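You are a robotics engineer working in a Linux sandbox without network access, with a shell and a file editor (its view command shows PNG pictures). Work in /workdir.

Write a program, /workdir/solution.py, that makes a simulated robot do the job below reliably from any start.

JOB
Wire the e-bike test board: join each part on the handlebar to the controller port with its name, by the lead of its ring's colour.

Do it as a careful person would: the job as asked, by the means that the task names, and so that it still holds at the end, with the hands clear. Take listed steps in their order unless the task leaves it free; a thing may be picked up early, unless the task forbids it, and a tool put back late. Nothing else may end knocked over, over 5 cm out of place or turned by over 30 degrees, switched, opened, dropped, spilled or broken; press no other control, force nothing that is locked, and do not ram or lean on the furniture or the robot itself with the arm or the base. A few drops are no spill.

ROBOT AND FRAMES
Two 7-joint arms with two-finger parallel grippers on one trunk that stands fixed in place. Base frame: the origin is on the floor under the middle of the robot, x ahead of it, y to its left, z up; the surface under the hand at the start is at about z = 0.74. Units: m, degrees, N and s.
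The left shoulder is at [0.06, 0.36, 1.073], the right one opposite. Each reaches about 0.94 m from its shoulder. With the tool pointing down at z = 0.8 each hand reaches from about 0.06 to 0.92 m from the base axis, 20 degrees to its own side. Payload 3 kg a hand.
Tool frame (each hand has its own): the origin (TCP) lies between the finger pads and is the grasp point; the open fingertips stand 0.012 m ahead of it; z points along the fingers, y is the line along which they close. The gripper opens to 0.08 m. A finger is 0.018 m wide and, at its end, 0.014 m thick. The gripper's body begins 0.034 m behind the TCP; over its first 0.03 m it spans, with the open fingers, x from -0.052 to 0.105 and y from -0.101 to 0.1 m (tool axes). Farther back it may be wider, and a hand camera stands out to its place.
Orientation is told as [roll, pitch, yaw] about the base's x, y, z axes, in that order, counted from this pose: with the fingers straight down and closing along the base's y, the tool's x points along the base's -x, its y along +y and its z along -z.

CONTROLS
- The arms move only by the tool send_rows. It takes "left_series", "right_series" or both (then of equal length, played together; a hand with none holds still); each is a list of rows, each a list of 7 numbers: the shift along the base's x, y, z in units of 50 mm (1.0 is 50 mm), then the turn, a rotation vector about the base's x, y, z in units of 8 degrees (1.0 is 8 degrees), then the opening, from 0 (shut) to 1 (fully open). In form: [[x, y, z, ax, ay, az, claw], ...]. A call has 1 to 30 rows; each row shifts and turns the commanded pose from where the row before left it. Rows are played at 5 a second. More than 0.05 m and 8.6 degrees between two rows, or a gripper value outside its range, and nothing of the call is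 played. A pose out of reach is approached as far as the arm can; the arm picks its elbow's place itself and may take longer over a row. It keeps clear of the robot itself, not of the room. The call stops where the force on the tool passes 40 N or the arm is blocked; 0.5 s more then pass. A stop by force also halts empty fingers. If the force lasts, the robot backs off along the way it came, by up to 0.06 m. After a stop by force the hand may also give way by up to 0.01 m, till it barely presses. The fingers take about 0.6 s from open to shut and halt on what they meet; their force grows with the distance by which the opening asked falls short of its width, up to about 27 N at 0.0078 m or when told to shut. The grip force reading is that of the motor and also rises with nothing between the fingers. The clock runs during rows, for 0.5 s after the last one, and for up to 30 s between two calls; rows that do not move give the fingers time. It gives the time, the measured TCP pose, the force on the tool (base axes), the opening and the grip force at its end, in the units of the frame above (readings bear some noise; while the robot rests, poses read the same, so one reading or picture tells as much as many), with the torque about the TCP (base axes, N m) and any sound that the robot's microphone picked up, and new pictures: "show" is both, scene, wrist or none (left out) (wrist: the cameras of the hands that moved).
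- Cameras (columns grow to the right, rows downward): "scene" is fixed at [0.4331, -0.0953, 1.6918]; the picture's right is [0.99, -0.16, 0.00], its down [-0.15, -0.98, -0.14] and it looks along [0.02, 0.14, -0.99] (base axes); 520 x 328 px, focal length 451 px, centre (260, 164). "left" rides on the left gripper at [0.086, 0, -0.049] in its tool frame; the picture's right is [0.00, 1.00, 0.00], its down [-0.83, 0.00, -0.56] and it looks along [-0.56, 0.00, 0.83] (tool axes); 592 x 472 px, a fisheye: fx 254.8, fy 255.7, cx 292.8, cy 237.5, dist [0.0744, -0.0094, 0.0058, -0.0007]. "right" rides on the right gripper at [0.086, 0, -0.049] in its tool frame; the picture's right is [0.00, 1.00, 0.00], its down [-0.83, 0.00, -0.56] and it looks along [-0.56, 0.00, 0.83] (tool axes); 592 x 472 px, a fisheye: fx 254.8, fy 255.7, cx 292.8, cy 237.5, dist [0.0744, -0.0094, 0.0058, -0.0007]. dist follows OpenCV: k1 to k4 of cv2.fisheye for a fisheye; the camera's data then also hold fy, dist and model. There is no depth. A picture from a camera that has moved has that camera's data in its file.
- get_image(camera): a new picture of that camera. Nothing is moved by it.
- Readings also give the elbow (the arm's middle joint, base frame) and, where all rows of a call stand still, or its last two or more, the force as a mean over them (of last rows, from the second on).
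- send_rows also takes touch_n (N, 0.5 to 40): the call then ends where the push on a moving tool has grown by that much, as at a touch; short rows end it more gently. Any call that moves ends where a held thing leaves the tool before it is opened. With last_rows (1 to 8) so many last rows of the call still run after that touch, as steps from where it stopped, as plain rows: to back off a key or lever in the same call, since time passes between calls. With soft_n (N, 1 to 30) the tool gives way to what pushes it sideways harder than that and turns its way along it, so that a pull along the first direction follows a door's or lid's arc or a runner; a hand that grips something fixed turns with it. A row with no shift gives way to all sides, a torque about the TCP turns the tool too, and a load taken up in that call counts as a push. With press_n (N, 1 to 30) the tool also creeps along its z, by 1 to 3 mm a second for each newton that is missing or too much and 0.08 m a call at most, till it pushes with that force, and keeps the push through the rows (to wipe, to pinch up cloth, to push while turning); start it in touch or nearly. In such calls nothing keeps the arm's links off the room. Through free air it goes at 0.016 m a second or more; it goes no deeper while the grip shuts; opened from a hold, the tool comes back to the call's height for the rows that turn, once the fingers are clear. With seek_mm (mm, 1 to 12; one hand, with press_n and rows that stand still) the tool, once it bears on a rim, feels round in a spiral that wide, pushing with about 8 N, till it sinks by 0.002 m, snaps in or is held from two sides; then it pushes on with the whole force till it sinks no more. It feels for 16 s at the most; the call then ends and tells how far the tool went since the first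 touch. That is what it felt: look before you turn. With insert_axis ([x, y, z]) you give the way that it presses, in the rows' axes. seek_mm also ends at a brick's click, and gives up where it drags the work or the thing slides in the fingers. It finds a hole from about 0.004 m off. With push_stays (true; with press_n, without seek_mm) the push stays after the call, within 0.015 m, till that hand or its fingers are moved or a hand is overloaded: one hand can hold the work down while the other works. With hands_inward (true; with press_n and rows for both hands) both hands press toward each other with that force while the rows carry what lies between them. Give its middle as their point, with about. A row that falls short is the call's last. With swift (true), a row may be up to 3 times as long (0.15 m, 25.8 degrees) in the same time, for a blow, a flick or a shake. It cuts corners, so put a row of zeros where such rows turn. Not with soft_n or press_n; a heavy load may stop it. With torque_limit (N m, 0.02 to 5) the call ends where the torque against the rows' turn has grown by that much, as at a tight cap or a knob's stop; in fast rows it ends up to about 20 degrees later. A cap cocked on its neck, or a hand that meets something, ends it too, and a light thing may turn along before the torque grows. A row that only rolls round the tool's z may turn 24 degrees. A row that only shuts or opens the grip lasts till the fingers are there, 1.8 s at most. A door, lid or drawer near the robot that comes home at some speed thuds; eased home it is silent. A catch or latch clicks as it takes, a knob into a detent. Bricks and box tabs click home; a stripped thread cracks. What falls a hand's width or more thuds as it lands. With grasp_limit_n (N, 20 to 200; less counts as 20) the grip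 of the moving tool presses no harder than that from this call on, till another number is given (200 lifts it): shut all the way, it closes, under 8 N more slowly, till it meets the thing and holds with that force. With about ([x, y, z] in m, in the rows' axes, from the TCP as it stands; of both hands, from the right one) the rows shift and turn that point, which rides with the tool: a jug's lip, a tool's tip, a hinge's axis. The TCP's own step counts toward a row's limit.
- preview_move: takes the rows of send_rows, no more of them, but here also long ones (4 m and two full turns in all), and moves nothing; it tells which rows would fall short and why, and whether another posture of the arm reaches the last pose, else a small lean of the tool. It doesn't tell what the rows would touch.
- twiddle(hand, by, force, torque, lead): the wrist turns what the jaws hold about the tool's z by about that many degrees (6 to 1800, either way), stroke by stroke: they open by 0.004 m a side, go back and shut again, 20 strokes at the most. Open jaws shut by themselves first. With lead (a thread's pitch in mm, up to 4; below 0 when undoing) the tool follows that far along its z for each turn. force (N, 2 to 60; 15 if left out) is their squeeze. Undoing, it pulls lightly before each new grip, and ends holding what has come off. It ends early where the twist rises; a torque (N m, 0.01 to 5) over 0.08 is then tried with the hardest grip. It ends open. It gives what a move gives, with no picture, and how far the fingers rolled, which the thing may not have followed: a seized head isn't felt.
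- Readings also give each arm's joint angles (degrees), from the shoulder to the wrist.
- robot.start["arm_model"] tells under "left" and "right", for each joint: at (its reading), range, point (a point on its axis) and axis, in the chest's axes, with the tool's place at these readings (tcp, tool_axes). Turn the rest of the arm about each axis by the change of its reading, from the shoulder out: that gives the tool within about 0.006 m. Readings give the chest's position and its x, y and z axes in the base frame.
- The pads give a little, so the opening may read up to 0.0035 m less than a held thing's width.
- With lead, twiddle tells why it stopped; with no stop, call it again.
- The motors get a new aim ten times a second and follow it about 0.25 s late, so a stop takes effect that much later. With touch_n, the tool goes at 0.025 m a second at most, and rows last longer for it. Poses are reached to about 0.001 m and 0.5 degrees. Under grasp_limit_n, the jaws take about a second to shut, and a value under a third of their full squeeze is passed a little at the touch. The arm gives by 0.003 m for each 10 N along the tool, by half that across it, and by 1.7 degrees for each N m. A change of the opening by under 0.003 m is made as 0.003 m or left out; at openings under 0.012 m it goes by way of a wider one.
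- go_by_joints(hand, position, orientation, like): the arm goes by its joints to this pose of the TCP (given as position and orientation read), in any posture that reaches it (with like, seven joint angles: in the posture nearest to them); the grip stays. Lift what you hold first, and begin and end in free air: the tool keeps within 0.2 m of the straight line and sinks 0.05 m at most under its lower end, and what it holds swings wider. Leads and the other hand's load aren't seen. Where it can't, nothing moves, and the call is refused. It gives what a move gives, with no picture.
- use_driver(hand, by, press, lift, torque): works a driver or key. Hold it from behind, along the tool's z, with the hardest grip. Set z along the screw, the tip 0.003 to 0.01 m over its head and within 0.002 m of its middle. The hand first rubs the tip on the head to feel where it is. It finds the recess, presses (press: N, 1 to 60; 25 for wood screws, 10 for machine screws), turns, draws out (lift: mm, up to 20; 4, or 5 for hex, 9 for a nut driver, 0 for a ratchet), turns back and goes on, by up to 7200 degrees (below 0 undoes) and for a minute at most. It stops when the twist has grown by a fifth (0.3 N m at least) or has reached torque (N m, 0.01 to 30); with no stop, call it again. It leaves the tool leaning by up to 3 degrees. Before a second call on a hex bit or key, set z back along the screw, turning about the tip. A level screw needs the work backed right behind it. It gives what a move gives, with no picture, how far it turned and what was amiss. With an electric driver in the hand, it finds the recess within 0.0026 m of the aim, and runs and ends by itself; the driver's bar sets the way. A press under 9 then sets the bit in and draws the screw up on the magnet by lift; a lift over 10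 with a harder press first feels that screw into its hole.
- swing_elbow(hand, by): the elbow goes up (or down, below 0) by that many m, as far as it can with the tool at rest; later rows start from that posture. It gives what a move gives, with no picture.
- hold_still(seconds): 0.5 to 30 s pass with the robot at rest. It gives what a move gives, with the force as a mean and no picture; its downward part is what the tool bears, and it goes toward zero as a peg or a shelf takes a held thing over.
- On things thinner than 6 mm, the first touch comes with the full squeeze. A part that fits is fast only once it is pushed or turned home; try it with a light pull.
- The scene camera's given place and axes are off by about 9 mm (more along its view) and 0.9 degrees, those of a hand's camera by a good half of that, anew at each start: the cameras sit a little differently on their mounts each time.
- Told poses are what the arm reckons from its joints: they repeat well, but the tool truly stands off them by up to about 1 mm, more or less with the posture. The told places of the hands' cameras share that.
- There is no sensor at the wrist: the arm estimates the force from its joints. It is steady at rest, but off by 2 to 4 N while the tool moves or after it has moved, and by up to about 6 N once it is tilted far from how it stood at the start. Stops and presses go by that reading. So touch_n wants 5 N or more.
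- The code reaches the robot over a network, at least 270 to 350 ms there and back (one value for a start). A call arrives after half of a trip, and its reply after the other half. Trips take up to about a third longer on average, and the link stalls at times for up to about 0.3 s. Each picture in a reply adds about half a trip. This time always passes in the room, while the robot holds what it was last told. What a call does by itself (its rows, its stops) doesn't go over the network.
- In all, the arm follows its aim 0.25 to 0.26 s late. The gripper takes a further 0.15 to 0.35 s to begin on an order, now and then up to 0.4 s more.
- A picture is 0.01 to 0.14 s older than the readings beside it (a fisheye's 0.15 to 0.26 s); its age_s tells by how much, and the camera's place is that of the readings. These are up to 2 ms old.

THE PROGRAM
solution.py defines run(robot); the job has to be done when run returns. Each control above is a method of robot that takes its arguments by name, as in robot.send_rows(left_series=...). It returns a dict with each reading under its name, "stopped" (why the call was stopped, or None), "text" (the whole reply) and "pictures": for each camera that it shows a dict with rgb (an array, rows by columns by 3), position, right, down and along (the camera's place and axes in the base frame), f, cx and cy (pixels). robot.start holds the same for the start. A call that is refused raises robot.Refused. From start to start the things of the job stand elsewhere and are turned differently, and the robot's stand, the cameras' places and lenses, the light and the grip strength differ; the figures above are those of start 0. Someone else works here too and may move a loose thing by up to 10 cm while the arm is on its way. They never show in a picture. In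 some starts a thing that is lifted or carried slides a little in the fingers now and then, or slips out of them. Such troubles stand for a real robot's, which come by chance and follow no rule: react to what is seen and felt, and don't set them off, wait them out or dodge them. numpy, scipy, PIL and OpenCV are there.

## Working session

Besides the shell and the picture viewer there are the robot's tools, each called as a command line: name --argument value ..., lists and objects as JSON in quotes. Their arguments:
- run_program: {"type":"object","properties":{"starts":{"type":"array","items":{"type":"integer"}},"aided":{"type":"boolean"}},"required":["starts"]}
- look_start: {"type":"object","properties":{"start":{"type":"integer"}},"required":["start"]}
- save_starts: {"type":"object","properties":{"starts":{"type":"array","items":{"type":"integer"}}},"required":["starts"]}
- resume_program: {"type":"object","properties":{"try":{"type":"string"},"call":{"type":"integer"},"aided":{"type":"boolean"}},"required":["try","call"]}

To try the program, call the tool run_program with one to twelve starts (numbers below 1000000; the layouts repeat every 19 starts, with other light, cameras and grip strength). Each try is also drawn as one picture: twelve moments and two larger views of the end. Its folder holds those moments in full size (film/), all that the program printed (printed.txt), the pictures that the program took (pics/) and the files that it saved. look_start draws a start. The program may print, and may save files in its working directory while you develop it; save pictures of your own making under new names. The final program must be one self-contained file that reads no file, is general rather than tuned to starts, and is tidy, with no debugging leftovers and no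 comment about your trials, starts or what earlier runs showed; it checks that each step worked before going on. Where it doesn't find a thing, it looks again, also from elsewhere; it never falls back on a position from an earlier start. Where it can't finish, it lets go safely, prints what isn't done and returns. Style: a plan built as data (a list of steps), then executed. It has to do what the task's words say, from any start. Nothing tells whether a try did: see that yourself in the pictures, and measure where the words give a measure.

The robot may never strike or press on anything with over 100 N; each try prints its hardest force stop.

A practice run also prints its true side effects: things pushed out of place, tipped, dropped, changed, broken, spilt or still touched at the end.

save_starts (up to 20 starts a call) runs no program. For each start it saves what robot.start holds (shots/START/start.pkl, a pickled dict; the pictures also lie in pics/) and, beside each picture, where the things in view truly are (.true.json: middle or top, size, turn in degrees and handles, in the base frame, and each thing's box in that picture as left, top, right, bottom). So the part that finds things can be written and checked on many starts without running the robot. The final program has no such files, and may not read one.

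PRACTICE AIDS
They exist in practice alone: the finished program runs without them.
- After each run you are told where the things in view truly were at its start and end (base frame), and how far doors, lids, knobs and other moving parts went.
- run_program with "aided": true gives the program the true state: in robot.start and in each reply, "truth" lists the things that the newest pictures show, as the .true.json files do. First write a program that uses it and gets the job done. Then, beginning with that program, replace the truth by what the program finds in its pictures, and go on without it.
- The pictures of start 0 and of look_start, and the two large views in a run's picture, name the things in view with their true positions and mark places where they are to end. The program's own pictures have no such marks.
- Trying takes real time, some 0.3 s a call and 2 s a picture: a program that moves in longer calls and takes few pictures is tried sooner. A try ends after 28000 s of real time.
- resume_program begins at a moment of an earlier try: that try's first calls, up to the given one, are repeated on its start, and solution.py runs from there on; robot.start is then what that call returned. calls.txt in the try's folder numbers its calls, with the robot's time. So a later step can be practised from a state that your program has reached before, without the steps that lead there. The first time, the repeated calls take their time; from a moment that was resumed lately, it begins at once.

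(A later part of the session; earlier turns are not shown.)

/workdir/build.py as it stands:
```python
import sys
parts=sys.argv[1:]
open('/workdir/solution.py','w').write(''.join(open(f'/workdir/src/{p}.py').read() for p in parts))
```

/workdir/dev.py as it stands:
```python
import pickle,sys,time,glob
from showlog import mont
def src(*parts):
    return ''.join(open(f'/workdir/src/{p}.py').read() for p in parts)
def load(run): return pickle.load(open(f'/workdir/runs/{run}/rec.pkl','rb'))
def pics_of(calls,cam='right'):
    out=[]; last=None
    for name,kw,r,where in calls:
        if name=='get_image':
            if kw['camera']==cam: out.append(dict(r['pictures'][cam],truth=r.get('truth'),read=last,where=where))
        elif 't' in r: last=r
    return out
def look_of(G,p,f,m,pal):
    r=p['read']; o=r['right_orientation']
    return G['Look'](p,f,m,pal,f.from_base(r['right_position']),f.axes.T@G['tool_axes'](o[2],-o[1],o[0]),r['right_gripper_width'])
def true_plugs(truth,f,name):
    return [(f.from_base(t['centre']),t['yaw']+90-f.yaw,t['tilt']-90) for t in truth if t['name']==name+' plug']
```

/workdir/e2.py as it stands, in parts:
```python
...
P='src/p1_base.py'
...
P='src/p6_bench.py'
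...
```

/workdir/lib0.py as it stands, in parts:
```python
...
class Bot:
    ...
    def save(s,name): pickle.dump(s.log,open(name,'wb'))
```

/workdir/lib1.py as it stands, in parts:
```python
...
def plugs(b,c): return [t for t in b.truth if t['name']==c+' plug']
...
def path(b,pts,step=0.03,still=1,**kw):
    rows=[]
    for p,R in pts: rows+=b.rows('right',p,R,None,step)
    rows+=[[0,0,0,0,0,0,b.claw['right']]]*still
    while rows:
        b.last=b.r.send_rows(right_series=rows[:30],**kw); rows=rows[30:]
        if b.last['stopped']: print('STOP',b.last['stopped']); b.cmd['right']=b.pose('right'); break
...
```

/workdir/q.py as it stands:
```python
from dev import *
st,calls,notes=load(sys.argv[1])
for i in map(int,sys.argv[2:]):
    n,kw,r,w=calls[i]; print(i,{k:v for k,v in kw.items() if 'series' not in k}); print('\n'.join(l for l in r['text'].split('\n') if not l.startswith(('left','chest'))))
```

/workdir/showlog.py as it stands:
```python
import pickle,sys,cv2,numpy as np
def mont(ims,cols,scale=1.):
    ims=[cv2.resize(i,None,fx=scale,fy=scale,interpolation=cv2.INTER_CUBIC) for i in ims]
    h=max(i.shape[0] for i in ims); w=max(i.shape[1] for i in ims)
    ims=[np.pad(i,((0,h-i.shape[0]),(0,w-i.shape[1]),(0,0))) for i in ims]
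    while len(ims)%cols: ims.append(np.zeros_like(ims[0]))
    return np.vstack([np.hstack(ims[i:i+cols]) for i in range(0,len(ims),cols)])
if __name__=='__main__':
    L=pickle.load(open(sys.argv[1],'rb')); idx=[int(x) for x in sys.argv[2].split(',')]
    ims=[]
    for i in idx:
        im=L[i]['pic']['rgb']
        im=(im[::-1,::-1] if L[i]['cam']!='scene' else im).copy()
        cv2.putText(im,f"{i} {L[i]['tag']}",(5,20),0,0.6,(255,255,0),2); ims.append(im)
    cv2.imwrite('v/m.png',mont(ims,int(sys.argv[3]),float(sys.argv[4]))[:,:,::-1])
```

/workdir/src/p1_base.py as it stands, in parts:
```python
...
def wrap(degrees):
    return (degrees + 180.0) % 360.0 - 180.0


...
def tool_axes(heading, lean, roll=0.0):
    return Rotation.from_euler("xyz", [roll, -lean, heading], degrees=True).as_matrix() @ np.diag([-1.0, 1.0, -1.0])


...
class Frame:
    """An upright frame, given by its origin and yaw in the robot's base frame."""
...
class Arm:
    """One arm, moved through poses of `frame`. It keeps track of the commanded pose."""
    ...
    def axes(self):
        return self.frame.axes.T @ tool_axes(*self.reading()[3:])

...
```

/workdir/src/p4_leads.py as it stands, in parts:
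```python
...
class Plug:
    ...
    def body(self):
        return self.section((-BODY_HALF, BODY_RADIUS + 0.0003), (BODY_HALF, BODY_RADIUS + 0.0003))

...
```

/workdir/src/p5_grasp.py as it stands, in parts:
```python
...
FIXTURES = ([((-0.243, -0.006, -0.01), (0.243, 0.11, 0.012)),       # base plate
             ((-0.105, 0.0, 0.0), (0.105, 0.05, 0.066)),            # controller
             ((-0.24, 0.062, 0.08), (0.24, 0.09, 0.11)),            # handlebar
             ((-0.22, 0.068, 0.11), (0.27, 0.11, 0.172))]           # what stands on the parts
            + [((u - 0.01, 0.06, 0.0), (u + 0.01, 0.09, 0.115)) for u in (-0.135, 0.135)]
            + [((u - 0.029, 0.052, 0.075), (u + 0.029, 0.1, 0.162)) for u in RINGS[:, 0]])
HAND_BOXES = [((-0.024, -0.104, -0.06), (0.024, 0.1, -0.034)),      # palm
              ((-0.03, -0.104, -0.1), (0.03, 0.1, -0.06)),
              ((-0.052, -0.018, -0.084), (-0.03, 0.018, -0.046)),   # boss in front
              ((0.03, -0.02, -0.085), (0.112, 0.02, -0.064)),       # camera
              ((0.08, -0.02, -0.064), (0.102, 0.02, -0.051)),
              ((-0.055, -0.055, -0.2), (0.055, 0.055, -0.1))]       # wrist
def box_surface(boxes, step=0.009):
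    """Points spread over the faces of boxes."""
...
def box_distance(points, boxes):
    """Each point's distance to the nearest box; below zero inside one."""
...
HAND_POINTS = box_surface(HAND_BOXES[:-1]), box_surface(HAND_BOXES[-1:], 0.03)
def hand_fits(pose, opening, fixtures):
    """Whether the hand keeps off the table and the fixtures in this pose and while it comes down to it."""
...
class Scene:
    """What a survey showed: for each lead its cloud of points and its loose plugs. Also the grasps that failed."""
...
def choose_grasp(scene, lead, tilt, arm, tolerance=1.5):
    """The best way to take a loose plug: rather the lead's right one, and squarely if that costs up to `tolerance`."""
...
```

```bash
cd /workdir && python q.py 067_start1006 185 197 209 210 | cut -c1-400; python - <<'E'
from dev import *
import numpy as np
exec(src('p1_base','p2_board','p3_read','p4_leads','p5_grasp'))
for pose in ([.240,-.051,.040,1,20],[.234,-.052,.034,0,20],[.242,-.052,.016,0,20],[.240,-.052,.016,1,20],[.234,-.052,.016,1,20]):
    pose=np.array(pose); axes=tool_axes(*pose[3:]); P=np.vstack(HAND_POINTS); body=pose[:3]+P@axes.T
    out=[]
    for k,b in enumerate(FIXTURES):
        d=box_distance(body,[b]); i=d.argmin()
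        if d[i]<0.02: out.append((k,round(d[i]*1e3,1),(body[i]*1e3).round(),(P[i]*1e3).round()))
    print(pose,*out,sep='\n   ')
E
```

```text
185 {'touch_n': 7}
t: 424.8
right_position: [0.7428, -0.1856, 0.7811]
right_orientation: [0.3, -20.1, -44.5]
right_ft_force: [-0.8, -0.7, -0.1]
right_torque: [0.14, -0.19, 0.03]
right_gripper_width: 0.0218
right_gripper_force: 0.1
right_joint angles: [34.1, 49.6, -19.9, 95.9, -6.9, 27.8, 72.4]
right_elbow: [0.3169, -0.2199, 1.2181]
right joints allow a turn about the tool's z of: [80.0, -310.0]
stops so far: 1, the hardest at 40 N
stopped in row 9 (right hand): the force on the tool passed its limit at 40 N (the readings are from after the stop); the commanded pose is now the measured one
197 {'touch_n': 7}
t: 454.5
right_position: [0.7379, -0.1819, 0.7745]
right_orientation: [0.0, -19.9, -44.6]
right_ft_force: [-1.9, -1.4, -0.7]
right_torque: [0.31, -0.26, -0.02]
right_gripper_width: 0.0218
right_gripper_force: 0.0
right_joint angles: [33.6, 49.8, -18.8, 96.2, -8.6, 27.8, 74.1]
right_elbow: [0.318, -0.221, 1.2173]
right joints allow a turn about the tool's z of: [80.0, -310.0]
stops so far: 2, the hardest at 40 N
stopped in row 11 (right hand): the force on the tool passed its limit at 40 N (the readings are from after the stop); the commanded pose is now the measured one
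209 {'touch_n': 7}
t: 486.7
right_position: [0.7438, -0.1882, 0.7603]
right_orientation: [-0.1, -20.1, -44.4]
right_ft_force: [-1.3, -0.6, -0.2]
right_torque: [0.12, -0.19, -0.03]
right_gripper_width: 0.0218
right_gripper_force: 0.1
right_joint angles: [32.2, 52.0, -18.2, 94.4, -9.1, 27.1, 74.0]
right_elbow: [0.325, -0.223, 1.2058]
right joints allow a turn about the tool's z of: [80.0, -310.0]
stops so far: 2, the hardest at 40 N
210 {'touch_n': 7}
t: 488.7
right_position: [0.744, -0.188, 0.7564]
right_orientation: [-0.1, -20.1, -44.4]
right_ft_force: [-1.4, -0.3, 0.8]
right_torque: [0.15, -0.13, -0.02]
right_gripper_width: 0.0218
right_gripper_force: 0.0
right_joint angles: [32.1, 52.6, -18.1, 94.1, -9.0, 26.9, 74.1]
right_elbow: [0.3269, -0.223, 1.2032]
right joints allow a turn about the tool's z of: [80.0, -310.0]
stops so far: 2, the hardest at 40 N
[ 0.24  -0.051  0.04   1.    20.   ]
   (2, np.float64(13.0), array([240.,  49., 105.]), array([-24., 100., -60.]))
   (3, np.float64(18.9), array([243.,  49., 114.]), array([-30., 100., -68.]))
   (10, np.float64(3.4), array([219.,  49., 105.]), array([ -4., 100., -68.]))
[ 0.234 -0.052  0.034  0.    20.   ]
   (2, np.float64(14.0), array([236.,  48.,  99.]), array([-24., 100., -60.]))
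   (10, np.float64(4.0), array([213.,  48.,  90.]), array([  0., 100., -60.]))
[ 2.42e-01 -5.20e-02  1.60e-02  0.00e+00  2.00e+01]
   (2, np.float64(14.0), array([231.,  48., 110.]), array([-21., 100., -92.]))
   (10, np.float64(4.0), array([212.,  48., 111.]), array([  -4.,  100., -100.]))
[ 2.4e-01 -5.2e-02  1.6e-02  1.0e+00  2.0e+01]
   (2, np.float64(14.0), array([240.,  48.,  81.]), array([-24., 100., -60.]))
   (10, np.float64(4.4), array([219.,  48.,  81.]), array([ -4., 100., -68.]))
[ 2.34e-01 -5.20e-02  1.60e-02  1.00e+00  2.00e+01]
   (2, np.float64(13.9), array([240.,  48.,  83.]), array([-30., 100., -60.]))
   (10, np.float64(4.2), array([219.,  48.,  75.]), array([ -8., 100., -60.]))
```

```bash
cd /workdir && sed -n 1,70p src/p1_base.py && sed -n 1,40p src/p2_board.py && cat dev.py && ls runs/067_start1006/pics | head -40
```

```text
"""Wire the e-bike test board with the right arm.

All geometry is in the board frame: the origin lies on the table under the controller's middle port,
u runs to the right along the board, n into the board and z up. A tool pose is (u, n, z, heading, lean):
the heading (degrees from +u) is where a held plug points, and a lean tips the fingertips that way.
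"""
import itertools
import math
from dataclasses import dataclass, field

import cv2
import numpy as np
from scipy import ndimage, optimize
from scipy.spatial.transform import Rotation

U, N, Z = np.eye(3)

# The board.
TABLE_HEIGHT = 0.74
PORTS = np.array([[0.040 * i, 0.0, 0.040] for i in range(-2, 3)])
RINGS = np.array([[0.095 * i, 0.0523, 0.095] for i in range(-2, 3)])
MARKS = np.vstack([PORTS, RINGS])
FACING = 90.0

FULL_OPENING = 0.08


class Trouble(Exception):
    """A step did not work."""


def unit(vector):
    return vector / np.linalg.norm(vector, axis=-1, keepdims=True)


def wrap(degrees):
    return (degrees + 180.0) % 360.0 - 180.0


def ramp(x, zero, one):
    return np.clip((x - zero) / (one - zero), 0.0, 1.0)


def direction(heading, pitch=0.0):
    h, p = math.radians(heading), math.radians(pitch)
    return np.array([math.cos(h) * math.cos(p), math.sin(h) * math.cos(p), math.sin(p)])


def tool_axes(heading, lean, roll=0.0):
    return Rotation.from_euler("xyz", [roll, -lean, heading], degrees=True).as_matrix() @ np.diag([-1.0, 1.0, -1.0])


def raised(pose, height):
    return np.r_[pose[:2], max(pose[2], height), pose[3:]]


def shifted(pose, shift):
    return np.r_[pose[:3] + shift, pose[3:]]


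class Frame:
    """An upright frame, given by its origin and yaw in the robot's base frame."""

    def __init__(self, origin=(0.0, 0.0, 0.0), yaw=0.0):
        self.origin, self.yaw = np.array(origin, float), float(yaw)
        self.axes = Rotation.from_euler("z", yaw, degrees=True).as_matrix()

    def to_base(self, points):
        return np.asarray(points) @ self.axes.T + self.origin



# ------------------------------------------------------------------------------------------------ board

def locate_board(picture):
    """The board's rough frame from a picture taken from above: a pale controller with five dark parts behind it."""
    view, step = View(picture, Frame()), 0.005
    xs, ys = np.arange(0.1, 1.15, step), np.arange(-0.65, 0.65, step)
    typical = np.median(view.rgb.max(2))
    low, high = (view.sample(plane((TABLE_HEIGHT + z) * Z, U, N, xs, ys), outside=90).astype(np.float32) + 1
                 for z in (0.066, 0.121))
    pale = ramp(low[..., 2] / low.max(2), 0.7, 0.8) * ramp(low.max(2) / typical, 0.4, 1.4)
    dark = ramp(high.max(2) / typical, 0.8, 0.5)
    x, y = np.meshgrid(span(0.26, step), span(0.26, step))

    def contrast(image, inside, outside):
        return cv2.filter2D(image, -1, (inside / inside.sum() - outside / outside.sum()).astype(np.float32))

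    found = []
    for yaw in range(-135, 45, 3):
        cos, sin, _ = direction(yaw)
        u, n = x * cos + y * sin, y * cos - x * sin
        top = (abs(u) < 0.103) & (abs(n - 0.025) < 0.023)
        rim = (abs(u) < 0.16) & (abs(n + 0.006) < 0.054) & ((abs(u) > 0.112) | (n < -0.025))
        parts = (abs(u) < 0.22) & (abs((u + 0.0475) % 0.095 - 0.0475) < 0.027) & (abs(n - 0.073) < 0.019)
        beside = (abs(u) < 0.22) & (abs(abs(n - 0.06) - 0.09) < 0.02)
        _, score, _, (column, row) = cv2.minMaxLoc(contrast(pale, top, rim) + contrast(dark, parts, beside))
        found.append((score, xs[column], ys[row], yaw))
    score, x, y, yaw = max(found)
    return Frame((x, y, TABLE_HEIGHT), yaw) if score > 1.15 else None


def find_mark(view, index, reach):
    """The pixel of a port (a dark dot) or a ring (a coloured circle) within `reach` of its expected place."""
    is_ring, step = index >= len(PORTS), 0.0004
    size = 0.014 if is_ring else 0.006
    offsets = span(size + reach, step)
    patch = view.sample(plane(MARKS[index], U, Z, offsets, offsets)).astype(np.float32)
    radius = np.hypot(*np.meshgrid(span(size, step), span(size, step)))
    if is_ring:
import pickle,sys,time,glob
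from showlog import mont
def src(*parts):
    return ''.join(open(f'/workdir/src/{p}.py').read() for p in parts)
def load(run): return pickle.load(open(f'/workdir/runs/{run}/rec.pkl','rb'))
def pics_of(calls,cam='right'):
    out=[]; last=None
    for name,kw,r,where in calls:
        if name=='get_image':
            if kw['camera']==cam: out.append(dict(r['pictures'][cam],truth=r.get('truth'),read=last,where=where))
        elif 't' in r: last=r
    return out
def look_of(G,p,f,m,pal):
    r=p['read']; o=r['right_orientation']
    return G['Look'](p,f,m,pal,f.from_base(r['right_position']),f.axes.T@G['tool_axes'](o[2],-o[1],o[0]),r['right_gripper_width'])
def true_plugs(truth,f,name):
    return [(f.from_base(t['centre']),t['yaw']+90-f.yaw,t['tilt']-90) for t in truth if t['name']==name+' plug']
000_left.json
000_left.png
000_right.json
000_right.png
000_scene.json
000_scene.png
002_scene.json
002_scene.png
004_right.json
004_right.png
007_right.json
007_right.png
009_right.json
009_right.png
011_right.json
011_right.png
018_right.json
018_right.png
020_right.json
020_right.png
023_right.json
023_right.png
026_right.json
026_right.png
043_right.json
043_right.png
058_right.json
058_right.png
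061_right.json
061_right.png
063_right.json
063_right.png
066_right.json
066_right.png
075_right.json
075_right.png
090_right.json
090_right.png
092_right.json
092_right.png
```

```bash
cd /workdir && python - <<'E'
from PIL import Image
a=Image.open('runs/067_start1006/pics/011_right.png'); b=Image.open('runs/067_start1006/pics/020_right.png')
w,h=a.size
m=Image.new('RGB',(2*w,h)); m.paste(a,(0,0)); m.paste(b,(w,0)); m=m.resize((int(2*w*1.4),int(h*1.4)),Image.LANCZOS); m.save('v/m.png')
E
```

```text
(no output)
```

View /workdir/v/m.png

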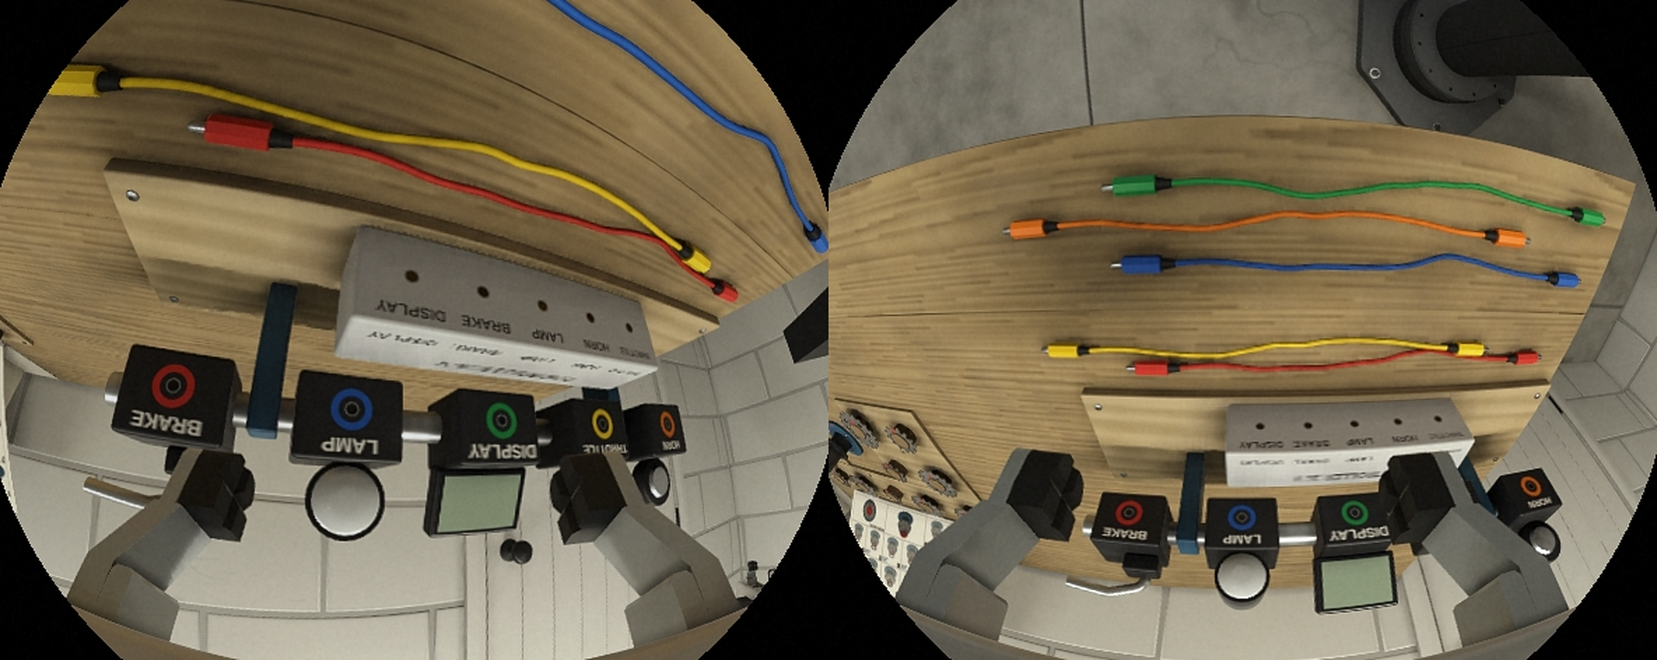

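```bash
cd /workdir && python - <<'E'
p='src/p5_grasp.py'; s=open(p).read()
s=s.replace("""HAND_BOXES = [((-0.024, -0.104, -0.06), (0.024, 0.1, -0.034)),      # palm
              ((-0.03, -0.104, -0.1), (0.03, 0.1, -0.06)),
""","""HAND_BOXES = [((-0.024, -0.104, -0.06), (0.024, 0.104, -0.034)),    # palm
              ((-0.03, -0.106, -0.1), (0.03, 0.106, -0.06)),
""")
open(p,'w').write(s)
E
grep -n -A7 "^HAND_BOXES" src/p5_grasp.py; python - <<'E'
# how many of the square grasps / pinches used in recent runs would still fit
from dev import *
import numpy as np,glob,os
exec(src('p1_base','p2_board','p3_read','p4_leads','p5_grasp'))
tot=0;bad=[]
for r in sorted(glob.glob('runs/06[57]_*')):
    if not os.path.exists(r+'/rec.pkl'): continue
    st,calls,notes=load(os.path.basename(r))
    for n in notes:
        if n[1]=='hover':
            g=n[2]; tot+=1
            if not hand_fits(np.array(g['pose']),g['opening'],FIXTURES): bad.append((r[5:],g['square'],(np.array(g['pose'][:3])*1e3).round(),np.round(g['pose'][3:])))
print(tot,len(bad)); print(*bad,sep='\n')
E
```

```text
13:HAND_BOXES = [((-0.024, -0.104, -0.06), (0.024, 0.104, -0.034)),    # palm
14-              ((-0.03, -0.106, -0.1), (0.03, 0.106, -0.06)),
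15-              ((-0.052, -0.018, -0.084), (-0.03, 0.018, -0.046)),   # boss in front
16-              ((0.03, -0.02, -0.085), (0.112, 0.02, -0.064)),       # camera
17-              ((0.08, -0.02, -0.064), (0.102, 0.02, -0.051)),
18-              ((-0.055, -0.055, -0.2), (0.055, 0.055, -0.1))]       # wrist
19-
20-
275 18
('065_start323', False, array([170., -39.,  16.]), array([-36., -20.]))
('065_start700', True, array([257., -51.,  16.]), array([ 9., 20.]))
('065_start702', True, array([240., -52.,  16.]), array([ 1., 20.]))
('065_start704', False, array([168., -50.,  16.]), array([-19., -20.]))
('065_start705', False, array([280., -36.,  13.]), array([13.,  0.]))
('067_start1006', True, array([240., -52.,  16.]), array([ 1., 20.]))
('067_start1006', True, array([234., -52.,  16.]), array([ 1., 20.]))
('067_start1006', True, array([242., -52.,  16.]), array([ 0., 20.]))
('067_start711', False, array([-141.,  -46.,   16.]), array([22., 28.]))
('067_start711', False, array([147., -96.,  18.]), array([12.,  0.]))
('067_start712', False, array([167., -52.,  16.]), array([ -1., -20.]))
('067_start713', False, array([119., -37.,  16.]), array([74., 28.]))
('067_start715', True, array([242., -49.,  16.]), array([10., 20.]))
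('067_start716', False, array([174., -56.,  15.]), array([179.,  15.]))
('067_start717', False, array([178., -55.,  13.]), array([-0.,  0.]))
('067_start718', False, array([152., -52.,  18.]), array([-10.,   0.]))
('067_start719', True, array([256., -51.,  16.]), array([10., 20.]))
('067_start721', True, array([241., -52.,  16.]), array([ 1., 20.]))
```

```bash
cd /workdir && sed -n 70,330p src/p1_base.py; cat src/dev_rec.py; ls *.py
```

```text
    def from_base(self, points):
        return (np.asarray(points) - self.origin) @ self.axes


# ---------------------------------------------------------------------------------------------- cameras

class View:
    """A picture with its camera placed in a frame. `mount` corrects the camera's told place and axes."""

    def __init__(self, picture, frame, mount=np.zeros(6)):
        told = np.array([picture["right"], picture["down"], picture["along"]], float)
        self.rgb = picture["rgb"]
        self.position = frame.from_base(picture["position"] + mount[:3] @ told)
        self.axes = Rotation.from_rotvec(mount[3:]).as_matrix().T @ told @ frame.axes
        self.focal = (float(picture["f"]), float(picture.get("fy", picture["f"])))
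        self.centre = (float(picture["cx"]), float(picture["cy"]))
        self.fisheye = [float(k) for k in picture["dist"]] if "dist" in picture else None

    def stretch(self, angle):
        k, square = self.fisheye, angle * angle
        return 1 + square * (k[0] + square * (k[1] + square * (k[2] + square * k[3])))

    def project(self, points):
        points = np.asarray(points)
        kind = np.float32 if points.dtype == np.float32 else float
        local = (points - self.position.astype(kind)) @ self.axes.T.astype(kind)
        x, y, depth = local[..., 0], local[..., 1], local[..., 2]
        if self.fisheye:
            radius = np.maximum(np.hypot(x, y), 1e-9)
            angle = np.minimum(np.arctan2(radius, depth), 1.5)
            scale = angle * self.stretch(angle) / radius
        else:
            scale = 1 / depth
        return np.stack([self.centre[0] + self.focal[0] * scale * x, self.centre[1] + self.focal[1] * scale * y], -1)

    def sample(self, points, image=None, outside=0):
        """The picture (or an image of its size) at a 2-D array of 3-D points."""
        pixels = self.project(points).astype(np.float32)
        return cv2.remap(self.rgb if image is None else image, pixels, None, cv2.INTER_LINEAR,
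                         borderValue=(outside,) * 4)


def plane(origin, across, along, xs, ys):
    """A grid of points; its columns run over xs and its rows over ys."""
    return origin + xs[None, :, None] * across + ys[:, None, None] * along


def span(half, step):
    count = round(half / step)
    return np.arange(-count, count + 1) * step


# -------------------------------------------------------------------------------------------------- arm

class Arm:
    """One arm, moved through poses of `frame`. It keeps track of the commanded pose."""
    ROW_TIME = 0.2
    ROWS_PER_CALL = 30
    REST, REST_JOINTS = [0.66, -0.15, 1.04], [19, 15, 0, 105, 0, 58, -26]

    def __init__(self, robot, side):
        self.robot, self.side = robot, side
        self.frame = Frame()
        self.reply = robot.start
        self.opening = FULL_OPENING
        self.heard = ""
        self.aim = np.zeros(6)
        self.aim = self.reading()
        model = robot.start["arm_model"][side]
        self.shoulder = np.array(robot.start["chest position"]) + model["point"][0]

    def reading(self):
        """The measured (x, y, z, yaw, lean, roll) in the base frame."""
        roll, pitch, yaw = self.reply[self.side + "_orientation"]
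        return np.r_[self.reply[self.side + "_position"], self.aim[3] + wrap(yaw - self.aim[3]), -pitch, roll]

    @property
    def pose(self):
        now = self.reading()
        return np.r_[self.frame.from_base(now[:3]), now[3] - self.frame.yaw, now[4]]

    @property
    def axes(self):
        return self.frame.axes.T @ tool_axes(*self.reading()[3:])

    @property
    def width(self):
        return self.reply[self.side + "_gripper_width"]

    def wrist(self, pose):
        """From the shoulder to the middle of the wrist, in the base frame."""
        along = self.frame.axes @ tool_axes(*pose[3:])[:, 2]
        flange = self.frame.to_base(pose[:3]) - 0.207 * along - self.shoulder
        return flange - 0.088 * unit(flange - (flange @ along) * along)

    def middle_heading(self, pose):
        """The heading at which the last joint is about in the middle of its range."""
        x, y, _ = self.wrist(pose)
        return math.degrees(math.atan2(y, x)) + 45.0 - self.frame.yaw

    def nearest_heading(self, pose):
        middle = self.middle_heading(pose)
        return middle + wrap(pose[3] - middle)

    def reaches(self, pose):
        return np.linalg.norm(self.wrist(pose)) < 0.7 and abs(pose[3] - self.middle_heading(pose)) < 150

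    def within_reach(self, pose):
        """The pose, drawn toward the shoulder as far as needed."""
        pose = np.array(pose, float)
        while np.linalg.norm(self.wrist(pose)) > 0.7:
            pose[:2] -= 0.005 * unit((self.wrist(pose) @ self.frame.axes)[:2])
        return pose

    def is_at_aim(self):
        miss = np.abs(self.reading() - self.aim)
        return miss[:3].max() < 0.004 and miss[3:].max() < 2.5

    def play(self, rows, **options):
        self.reply = self.robot.send_rows(**{self.side + "_series": rows}, **options)
        self.heard += "".join(line for line in self.reply["text"].splitlines() if line.startswith("heard"))

    def send(self, rows, **options):
        """Play rows; tells whether the tool got to their end."""
        self.play(rows, **options)
        if not (self.reply["stopped"] or options or self.is_at_aim()):
            self.play(self.rest(2))
        arrived = not self.reply["stopped"] and self.is_at_aim()
        if not arrived:
            self.aim = self.reading()
        return arrived

    def push(self, along, force, seconds, rise=0.0, **options):
        """Press along a direction of the frame. `rise` makes up for the hand's sagging under the push."""
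        rows = self.rest(round(seconds / self.ROW_TIME))
        rows[0][2] = rise / 0.05
        self.play(rows, press_n=force, insert_axis=(self.frame.axes @ along).tolist(), **options)
        self.aim = self.reading()

    def withdraw(self, *shifts, speed):
        """Leave a contact for free air, where the reading tells the commanded pose again."""
        pose = self.pose
        self.move(*(shifted(pose, shift) for shift in shifts), speed=speed)
        self.aim = self.reading()

    def rest(self, count):
        return [[0.0] * 6 + [self.opening / FULL_OPENING] for _ in range(count)]

    def grip(self, opening):
        self.opening = opening
        self.send(self.rest(3))

    def move(self, *poses, speed=0.2, turn=38.0, **options):
        """Go through the poses, easing in and out; tells whether it got to the last one."""
        knots = np.array([self.aim] + [np.r_[self.frame.to_base(p[:3]), p[3] + self.frame.yaw, p[4], 0.0]
                                       for p in poses])
        legs = np.diff(knots, axis=0)
        times = np.maximum(np.linalg.norm(legs[:, :3], axis=1) / speed, np.linalg.norm(legs[:, 3:], axis=1) / turn)
        times = np.r_[0.0, np.cumsum(times + 1e-6)]
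        pace = np.r_[0.5, np.ones(max(0, math.ceil(times[-1] / self.ROW_TIME) - 1)), 0.5]
        clock = np.r_[0.0, np.cumsum(pace)] * times[-1] / pace.sum()
        path = np.stack([np.interp(clock, times, column) for column in knots.T], 1)
        rows = []
        for here, there in zip(path, path[1:]):
            spin = Rotation.from_matrix(tool_axes(*there[3:]) @ tool_axes(*here[3:]).T).as_rotvec(degrees=True)
            rows.append(np.r_[(there[:3] - here[:3]) / 0.05, spin / 8, self.opening / FULL_OPENING].tolist())
        rows += self.rest(1)
        for first in range(0, len(rows), self.ROWS_PER_CALL):
            self.aim = path[min(first + self.ROWS_PER_CALL, len(path) - 1)]
            if not self.send(rows[first:first + self.ROWS_PER_CALL], **options):
                return False
        return True

    def unwind(self):
        """Bring the elbow back up and the joints back to their middles, in free air."""
        self.move(np.r_[self.frame.from_base(self.REST), 45.0 - self.frame.yaw, 0.0])
        if np.abs(np.subtract(self.reply[self.side + "_joint angles"], self.REST_JOINTS)).max() > 20:
            try:
                self.reply = self.robot.go_by_joints(hand=self.side, position=self.REST, orientation=[0, 0, 45],
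                                                     like=self.REST_JOINTS)
            except self.robot.Refused:
                self.reply = self.robot.swing_elbow(hand=self.side, by=0.3)
            self.aim = self.reading()

    def picture(self, camera=None):
        camera = camera or self.side
        return self.robot.get_image(camera=camera)["pictures"][camera]


import pickle as _pickle, traceback as _tb, time as _time, dataclasses as _dc
_NOTES = []; _R = [None]
def _plain(x):
    if isinstance(x, Step): return (x.action.__name__, x.arguments, x.lead)
    if isinstance(x, Frame): return (x.origin.copy(), x.yaw)
    if _dc.is_dataclass(x): return {k: _plain(v) for k, v in vars(x).items()}
    if isinstance(x, (list, tuple)): return [_plain(v) for v in x]
    if isinstance(x, np.ndarray): return x.copy()
    return x
def note(*a): _NOTES.append((len(_R[0].calls), *_plain(a)))
class _Rec:
    def __init__(s, robot):
        s._r = robot; s.start = dict(robot.start); s.Refused = robot.Refused; s.calls = []
        s.start.setdefault('arm_model', {'left': {'point': [[0.06, 0.36, 0]]}, 'right': {'point': [[0.06, -0.36, 0]]}})
    def __getattr__(s, name):
        f = getattr(s._r, name)
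        def call(**kw):
            import inspect
            where = [fr.function for fr in inspect.stack(0)[1:7]]
            r = f(**kw)
            s.calls.append((name, kw, dict(r), where))
            return r
        return call
_real_run = run
def run(robot):
    rec = _R[0] = _Rec(robot); t0 = _time.time()
    try:
        _real_run(rec)
    except Exception:
        print(_tb.format_exc()[-400:])
    finally:
        print('real s', round(_time.time() - t0), 'cpu', round(_time.process_time()), 'sim', max([c[2].get('t', 0) for c in rec.calls] + [0]))
        _pickle.dump((rec.start, rec.calls, _NOTES), open('rec.pkl', 'wb'))
ba0.py
build.py
cal1.py
cal2.py
dev.py
e1.py
e2.py
edit.py
ex1.py
ex10.py
ex2.py
ex3.py
ex4.py
ex5.py
ex6.py
ex7.py
ex8.py
ex9.py
final.py
geo.py
hd.py
he.py
he2.py
he3.py
hv.py
lib0.py
lib1.py
lock1.py
marg.py
marg2.py
mkset.py
mont.py
mont2.py
q.py
rough1.py
sb.py
showlog.py
solution.py
st.py
st10.py
st11.py
st12.py
st2.py
st3.py
st4.py
st5.py
st6.py
st7.py
st8.py
st9.py
t1006.py
t_ab.py
t_cal.py
t_cal2.py
t_cal3.py
t_coarse.py
t_col.py
t_gain.py
t_grasp.py
t_hand.py
t_hold.py
t_hold2.py
t_hold3.py
t_hold4.py
t_lean.py
t_plan.py
t_plugs.py
t_read.py
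t_scene.py
t_score.py
t_spot.py
t_surv.py
t_surv2.py
t_tail.py
tl.py
tune.py
tune2.py
verify.py
vw.py
```

```bash
cd /workdir && cat > clr.py <<'E'
from dev import *
import numpy as np,glob,os,types,sys
from multiprocessing import Pool
exec(src('p1_base','p2_board','p3_read','p4_leads','p5_grasp'))
NEW=list(HAND_BOXES)
OLD=[((-0.024,-0.104,-0.06),(0.024,0.1,-0.034)),((-0.03,-0.104,-0.1),(0.03,0.1,-0.06))]+NEW[2:]
def setb(B):
    global HAND_POINTS
    HAND_POINTS=box_surface(B[:-1]),box_surface(B[-1:],0.03)
def fmt(g):
    if g is None: return 'NONE'
    return f"{'sq' if g.square else 'pinch'} {np.r_[g.pose[:3]*1e3,wrap(g.pose[3]),g.pose[4]].round().astype(int).tolist()} c{g.cost:.1f}"
def one(r):
    st,calls,notes=load(r)
    robot=types.SimpleNamespace(start=st); arm=Arm(robot,'right')
    out=[]; scene=None
    for n in notes:
        if n[1]=='scene':
            d=n[2]; arm.frame=Frame(*n[3])
            scene=Scene(d['clouds'],[[Plug(**p) for p in ps] for ps in d['plugs']],[],[tuple(map(np.array,f)) for f in d['fixtures']])
        if n[1]=='hover':
            g=n[2]; setb(NEW)
            if not hand_fits(np.array(g['pose']),g['opening'],scene.fixtures):
                lead=g['plug']['lead']; tilt=20. if len(scene.plugs[lead])==2 else 28.
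                res=[]
                for B in (OLD,NEW):
                    setb(B); res.append(fmt(choose_grasp(scene,lead,tilt,arm)))
                out.append(f"{r} lead {lead} n{len(scene.plugs[lead])}: {res[0]} -> {res[1]}")
    return out
if __name__=='__main__':
    runs=[os.path.basename(r) for r in sorted(glob.glob('runs/06[3457]_*')) if os.path.exists(r+'/rec.pkl')]
    with Pool(4) as p:
        for o in p.imap(one,runs):
            for l in o: print(l,flush=True)
E
nproc; time python clr.py
```

```text
2
065_start323 lead 1 n2: pinch [170, -39, 16, -36, -20] c2.4 -> pinch [171, -40, 16, 144, 28] c2.5
065_start700 lead 4 n2: sq [257, -51, 16, 9, 20] c0.5 -> sq [258, -53, 16, 9, 20] c0.7
065_start702 lead 1 n2: sq [240, -52, 16, 1, 20] c0.0 -> pinch [248, -52, 15, -179, 15] c1.5
065_start704 lead 1 n2: pinch [168, -50, 16, -19, -20] c2.0 -> pinch [167, -50, 15, 146, 15] c2.2
065_start705 lead 4 n2: pinch [280, -36, 13, 13, 0] c1.4 -> pinch [282, -37, 15, 173, 15] c1.7
067_start1006 lead 1 n2: sq [240, -52, 16, 1, 20] c0.0 -> pinch [248, -52, 15, -179, 15] c1.5
067_start1006 lead 1 n2: sq [240, -52, 16, 1, 20] c0.0 -> pinch [249, -52, 15, -179, 15] c1.5
067_start1006 lead 1 n2: sq [240, -52, 16, 0, 20] c0.0 -> pinch [248, -52, 15, -180, 15] c1.5
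067_start711 lead 1 n2: pinch [-141, -46, 16, 22, 28] c7.0 -> pinch [-140, -46, 15, 37, 15] c7.1
067_start711 lead 3 n2: pinch [147, -96, 18, 12, 0] c1.7 -> pinch [147, -96, 18, 172, 0] c2.0
067_start712 lead 1 n2: pinch [167, -52, 16, -1, -20] c1.8 -> pinch [168, -53, 16, 159, 28] c2.0
067_start713 lead 1 n2: pinch [119, -37, 16, 74, 28] c2.7 -> pinch [114, -39, 16, 74, 28] c3.0
067_start715 lead 3 n2: sq [242, -49, 16, 10, 20] c0.0 -> pinch [250, -49, 15, 170, 15] c1.7
067_start716 lead 1 n2: pinch [174, -56, 15, 179, 15] c1.5 -> pinch [174, -56, 15, 159, 15] c1.7
067_start717 lead 1 n2: pinch [178, -55, 13, 0, 0] c1.7 -> pinch [180, -56, 15, 160, 15] c1.7
067_start718 lead 1 n2: pinch [152, -52, 18, -10, 0] c2.4 -> pinch [157, -49, 18, 135, 0] c3.4
067_start719 lead 4 n2: sq [256, -51, 16, 10, 20] c0.0 -> sq [256, -52, 16, 10, 20] c0.2
067_start721 lead 1 n2: sq [241, -52, 16, 1, 20] c0.0 -> pinch [249, -52, 15, -179, 15] c1.5
real	0m13.647s
user	0m24.737s
sys	0m1.119s
```

```bash
cd /workdir && sed -i 's/((-0.03, -0.106, -0.1), (0.03, 0.106, -0.06)),/((-0.03, -0.104, -0.1), (0.03, 0.104, -0.06)),/' src/p5_grasp.py && python clr.py && python build.py p1_base p2_board p3_read p4_leads p5_grasp p6_bench dev_rec && python - <<'E'
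for s in (323,700,702,704,705,1006,711,712,713,715,716,717,718,719,721): print(s,s%19,end='; ')
E
```

```text
065_start323 lead 1 n2: pinch [170, -39, 16, -36, -20] c2.4 -> pinch [171, -40, 16, 144, 28] c2.5
065_start702 lead 1 n2: sq [240, -52, 16, 1, 20] c0.0 -> pinch [248, -52, 15, -179, 15] c1.5
065_start704 lead 1 n2: pinch [168, -50, 16, -19, -20] c2.0 -> pinch [167, -50, 15, 146, 15] c2.2
065_start705 lead 4 n2: pinch [280, -36, 13, 13, 0] c1.4 -> pinch [278, -37, 15, 33, 15] c1.5
067_start1006 lead 1 n2: sq [240, -52, 16, 1, 20] c0.0 -> pinch [248, -52, 15, -179, 15] c1.5
067_start1006 lead 1 n2: sq [240, -52, 16, 1, 20] c0.0 -> pinch [245, -53, 15, 21, 15] c1.5
067_start1006 lead 1 n2: sq [240, -52, 16, 0, 20] c0.0 -> pinch [244, -53, 15, 20, 15] c1.5
067_start711 lead 1 n2: pinch [-141, -46, 16, 22, 28] c7.0 -> pinch [-140, -46, 15, 37, 15] c7.1
067_start711 lead 3 n2: pinch [147, -96, 18, 12, 0] c1.7 -> pinch [147, -96, 18, 172, 0] c2.0
067_start712 lead 1 n2: pinch [167, -52, 16, -1, -20] c1.8 -> pinch [167, -53, 16, -21, -20] c2.0
067_start713 lead 1 n2: pinch [119, -37, 16, 74, 28] c2.7 -> pinch [114, -39, 16, 74, 28] c3.0
067_start715 lead 3 n2: sq [242, -49, 16, 10, 20] c0.0 -> pinch [246, -49, 15, 30, 15] c1.5
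067_start717 lead 1 n2: pinch [178, -55, 13, 0, 0] c1.7 -> pinch [180, -56, 15, 160, 15] c1.7
067_start718 lead 1 n2: pinch [152, -52, 18, -10, 0] c2.4 -> pinch [157, -49, 18, 135, 0] c3.4
067_start721 lead 1 n2: sq [241, -52, 16, 1, 20] c0.0 -> pinch [245, -53, 15, 21, 15] c1.5
323 0; 700 16; 702 18; 704 1; 705 2; 1006 18; 711 8; 712 9; 713 10; 715 12; 716 13; 717 14; 718 15; 719 16; 721 18; 
```

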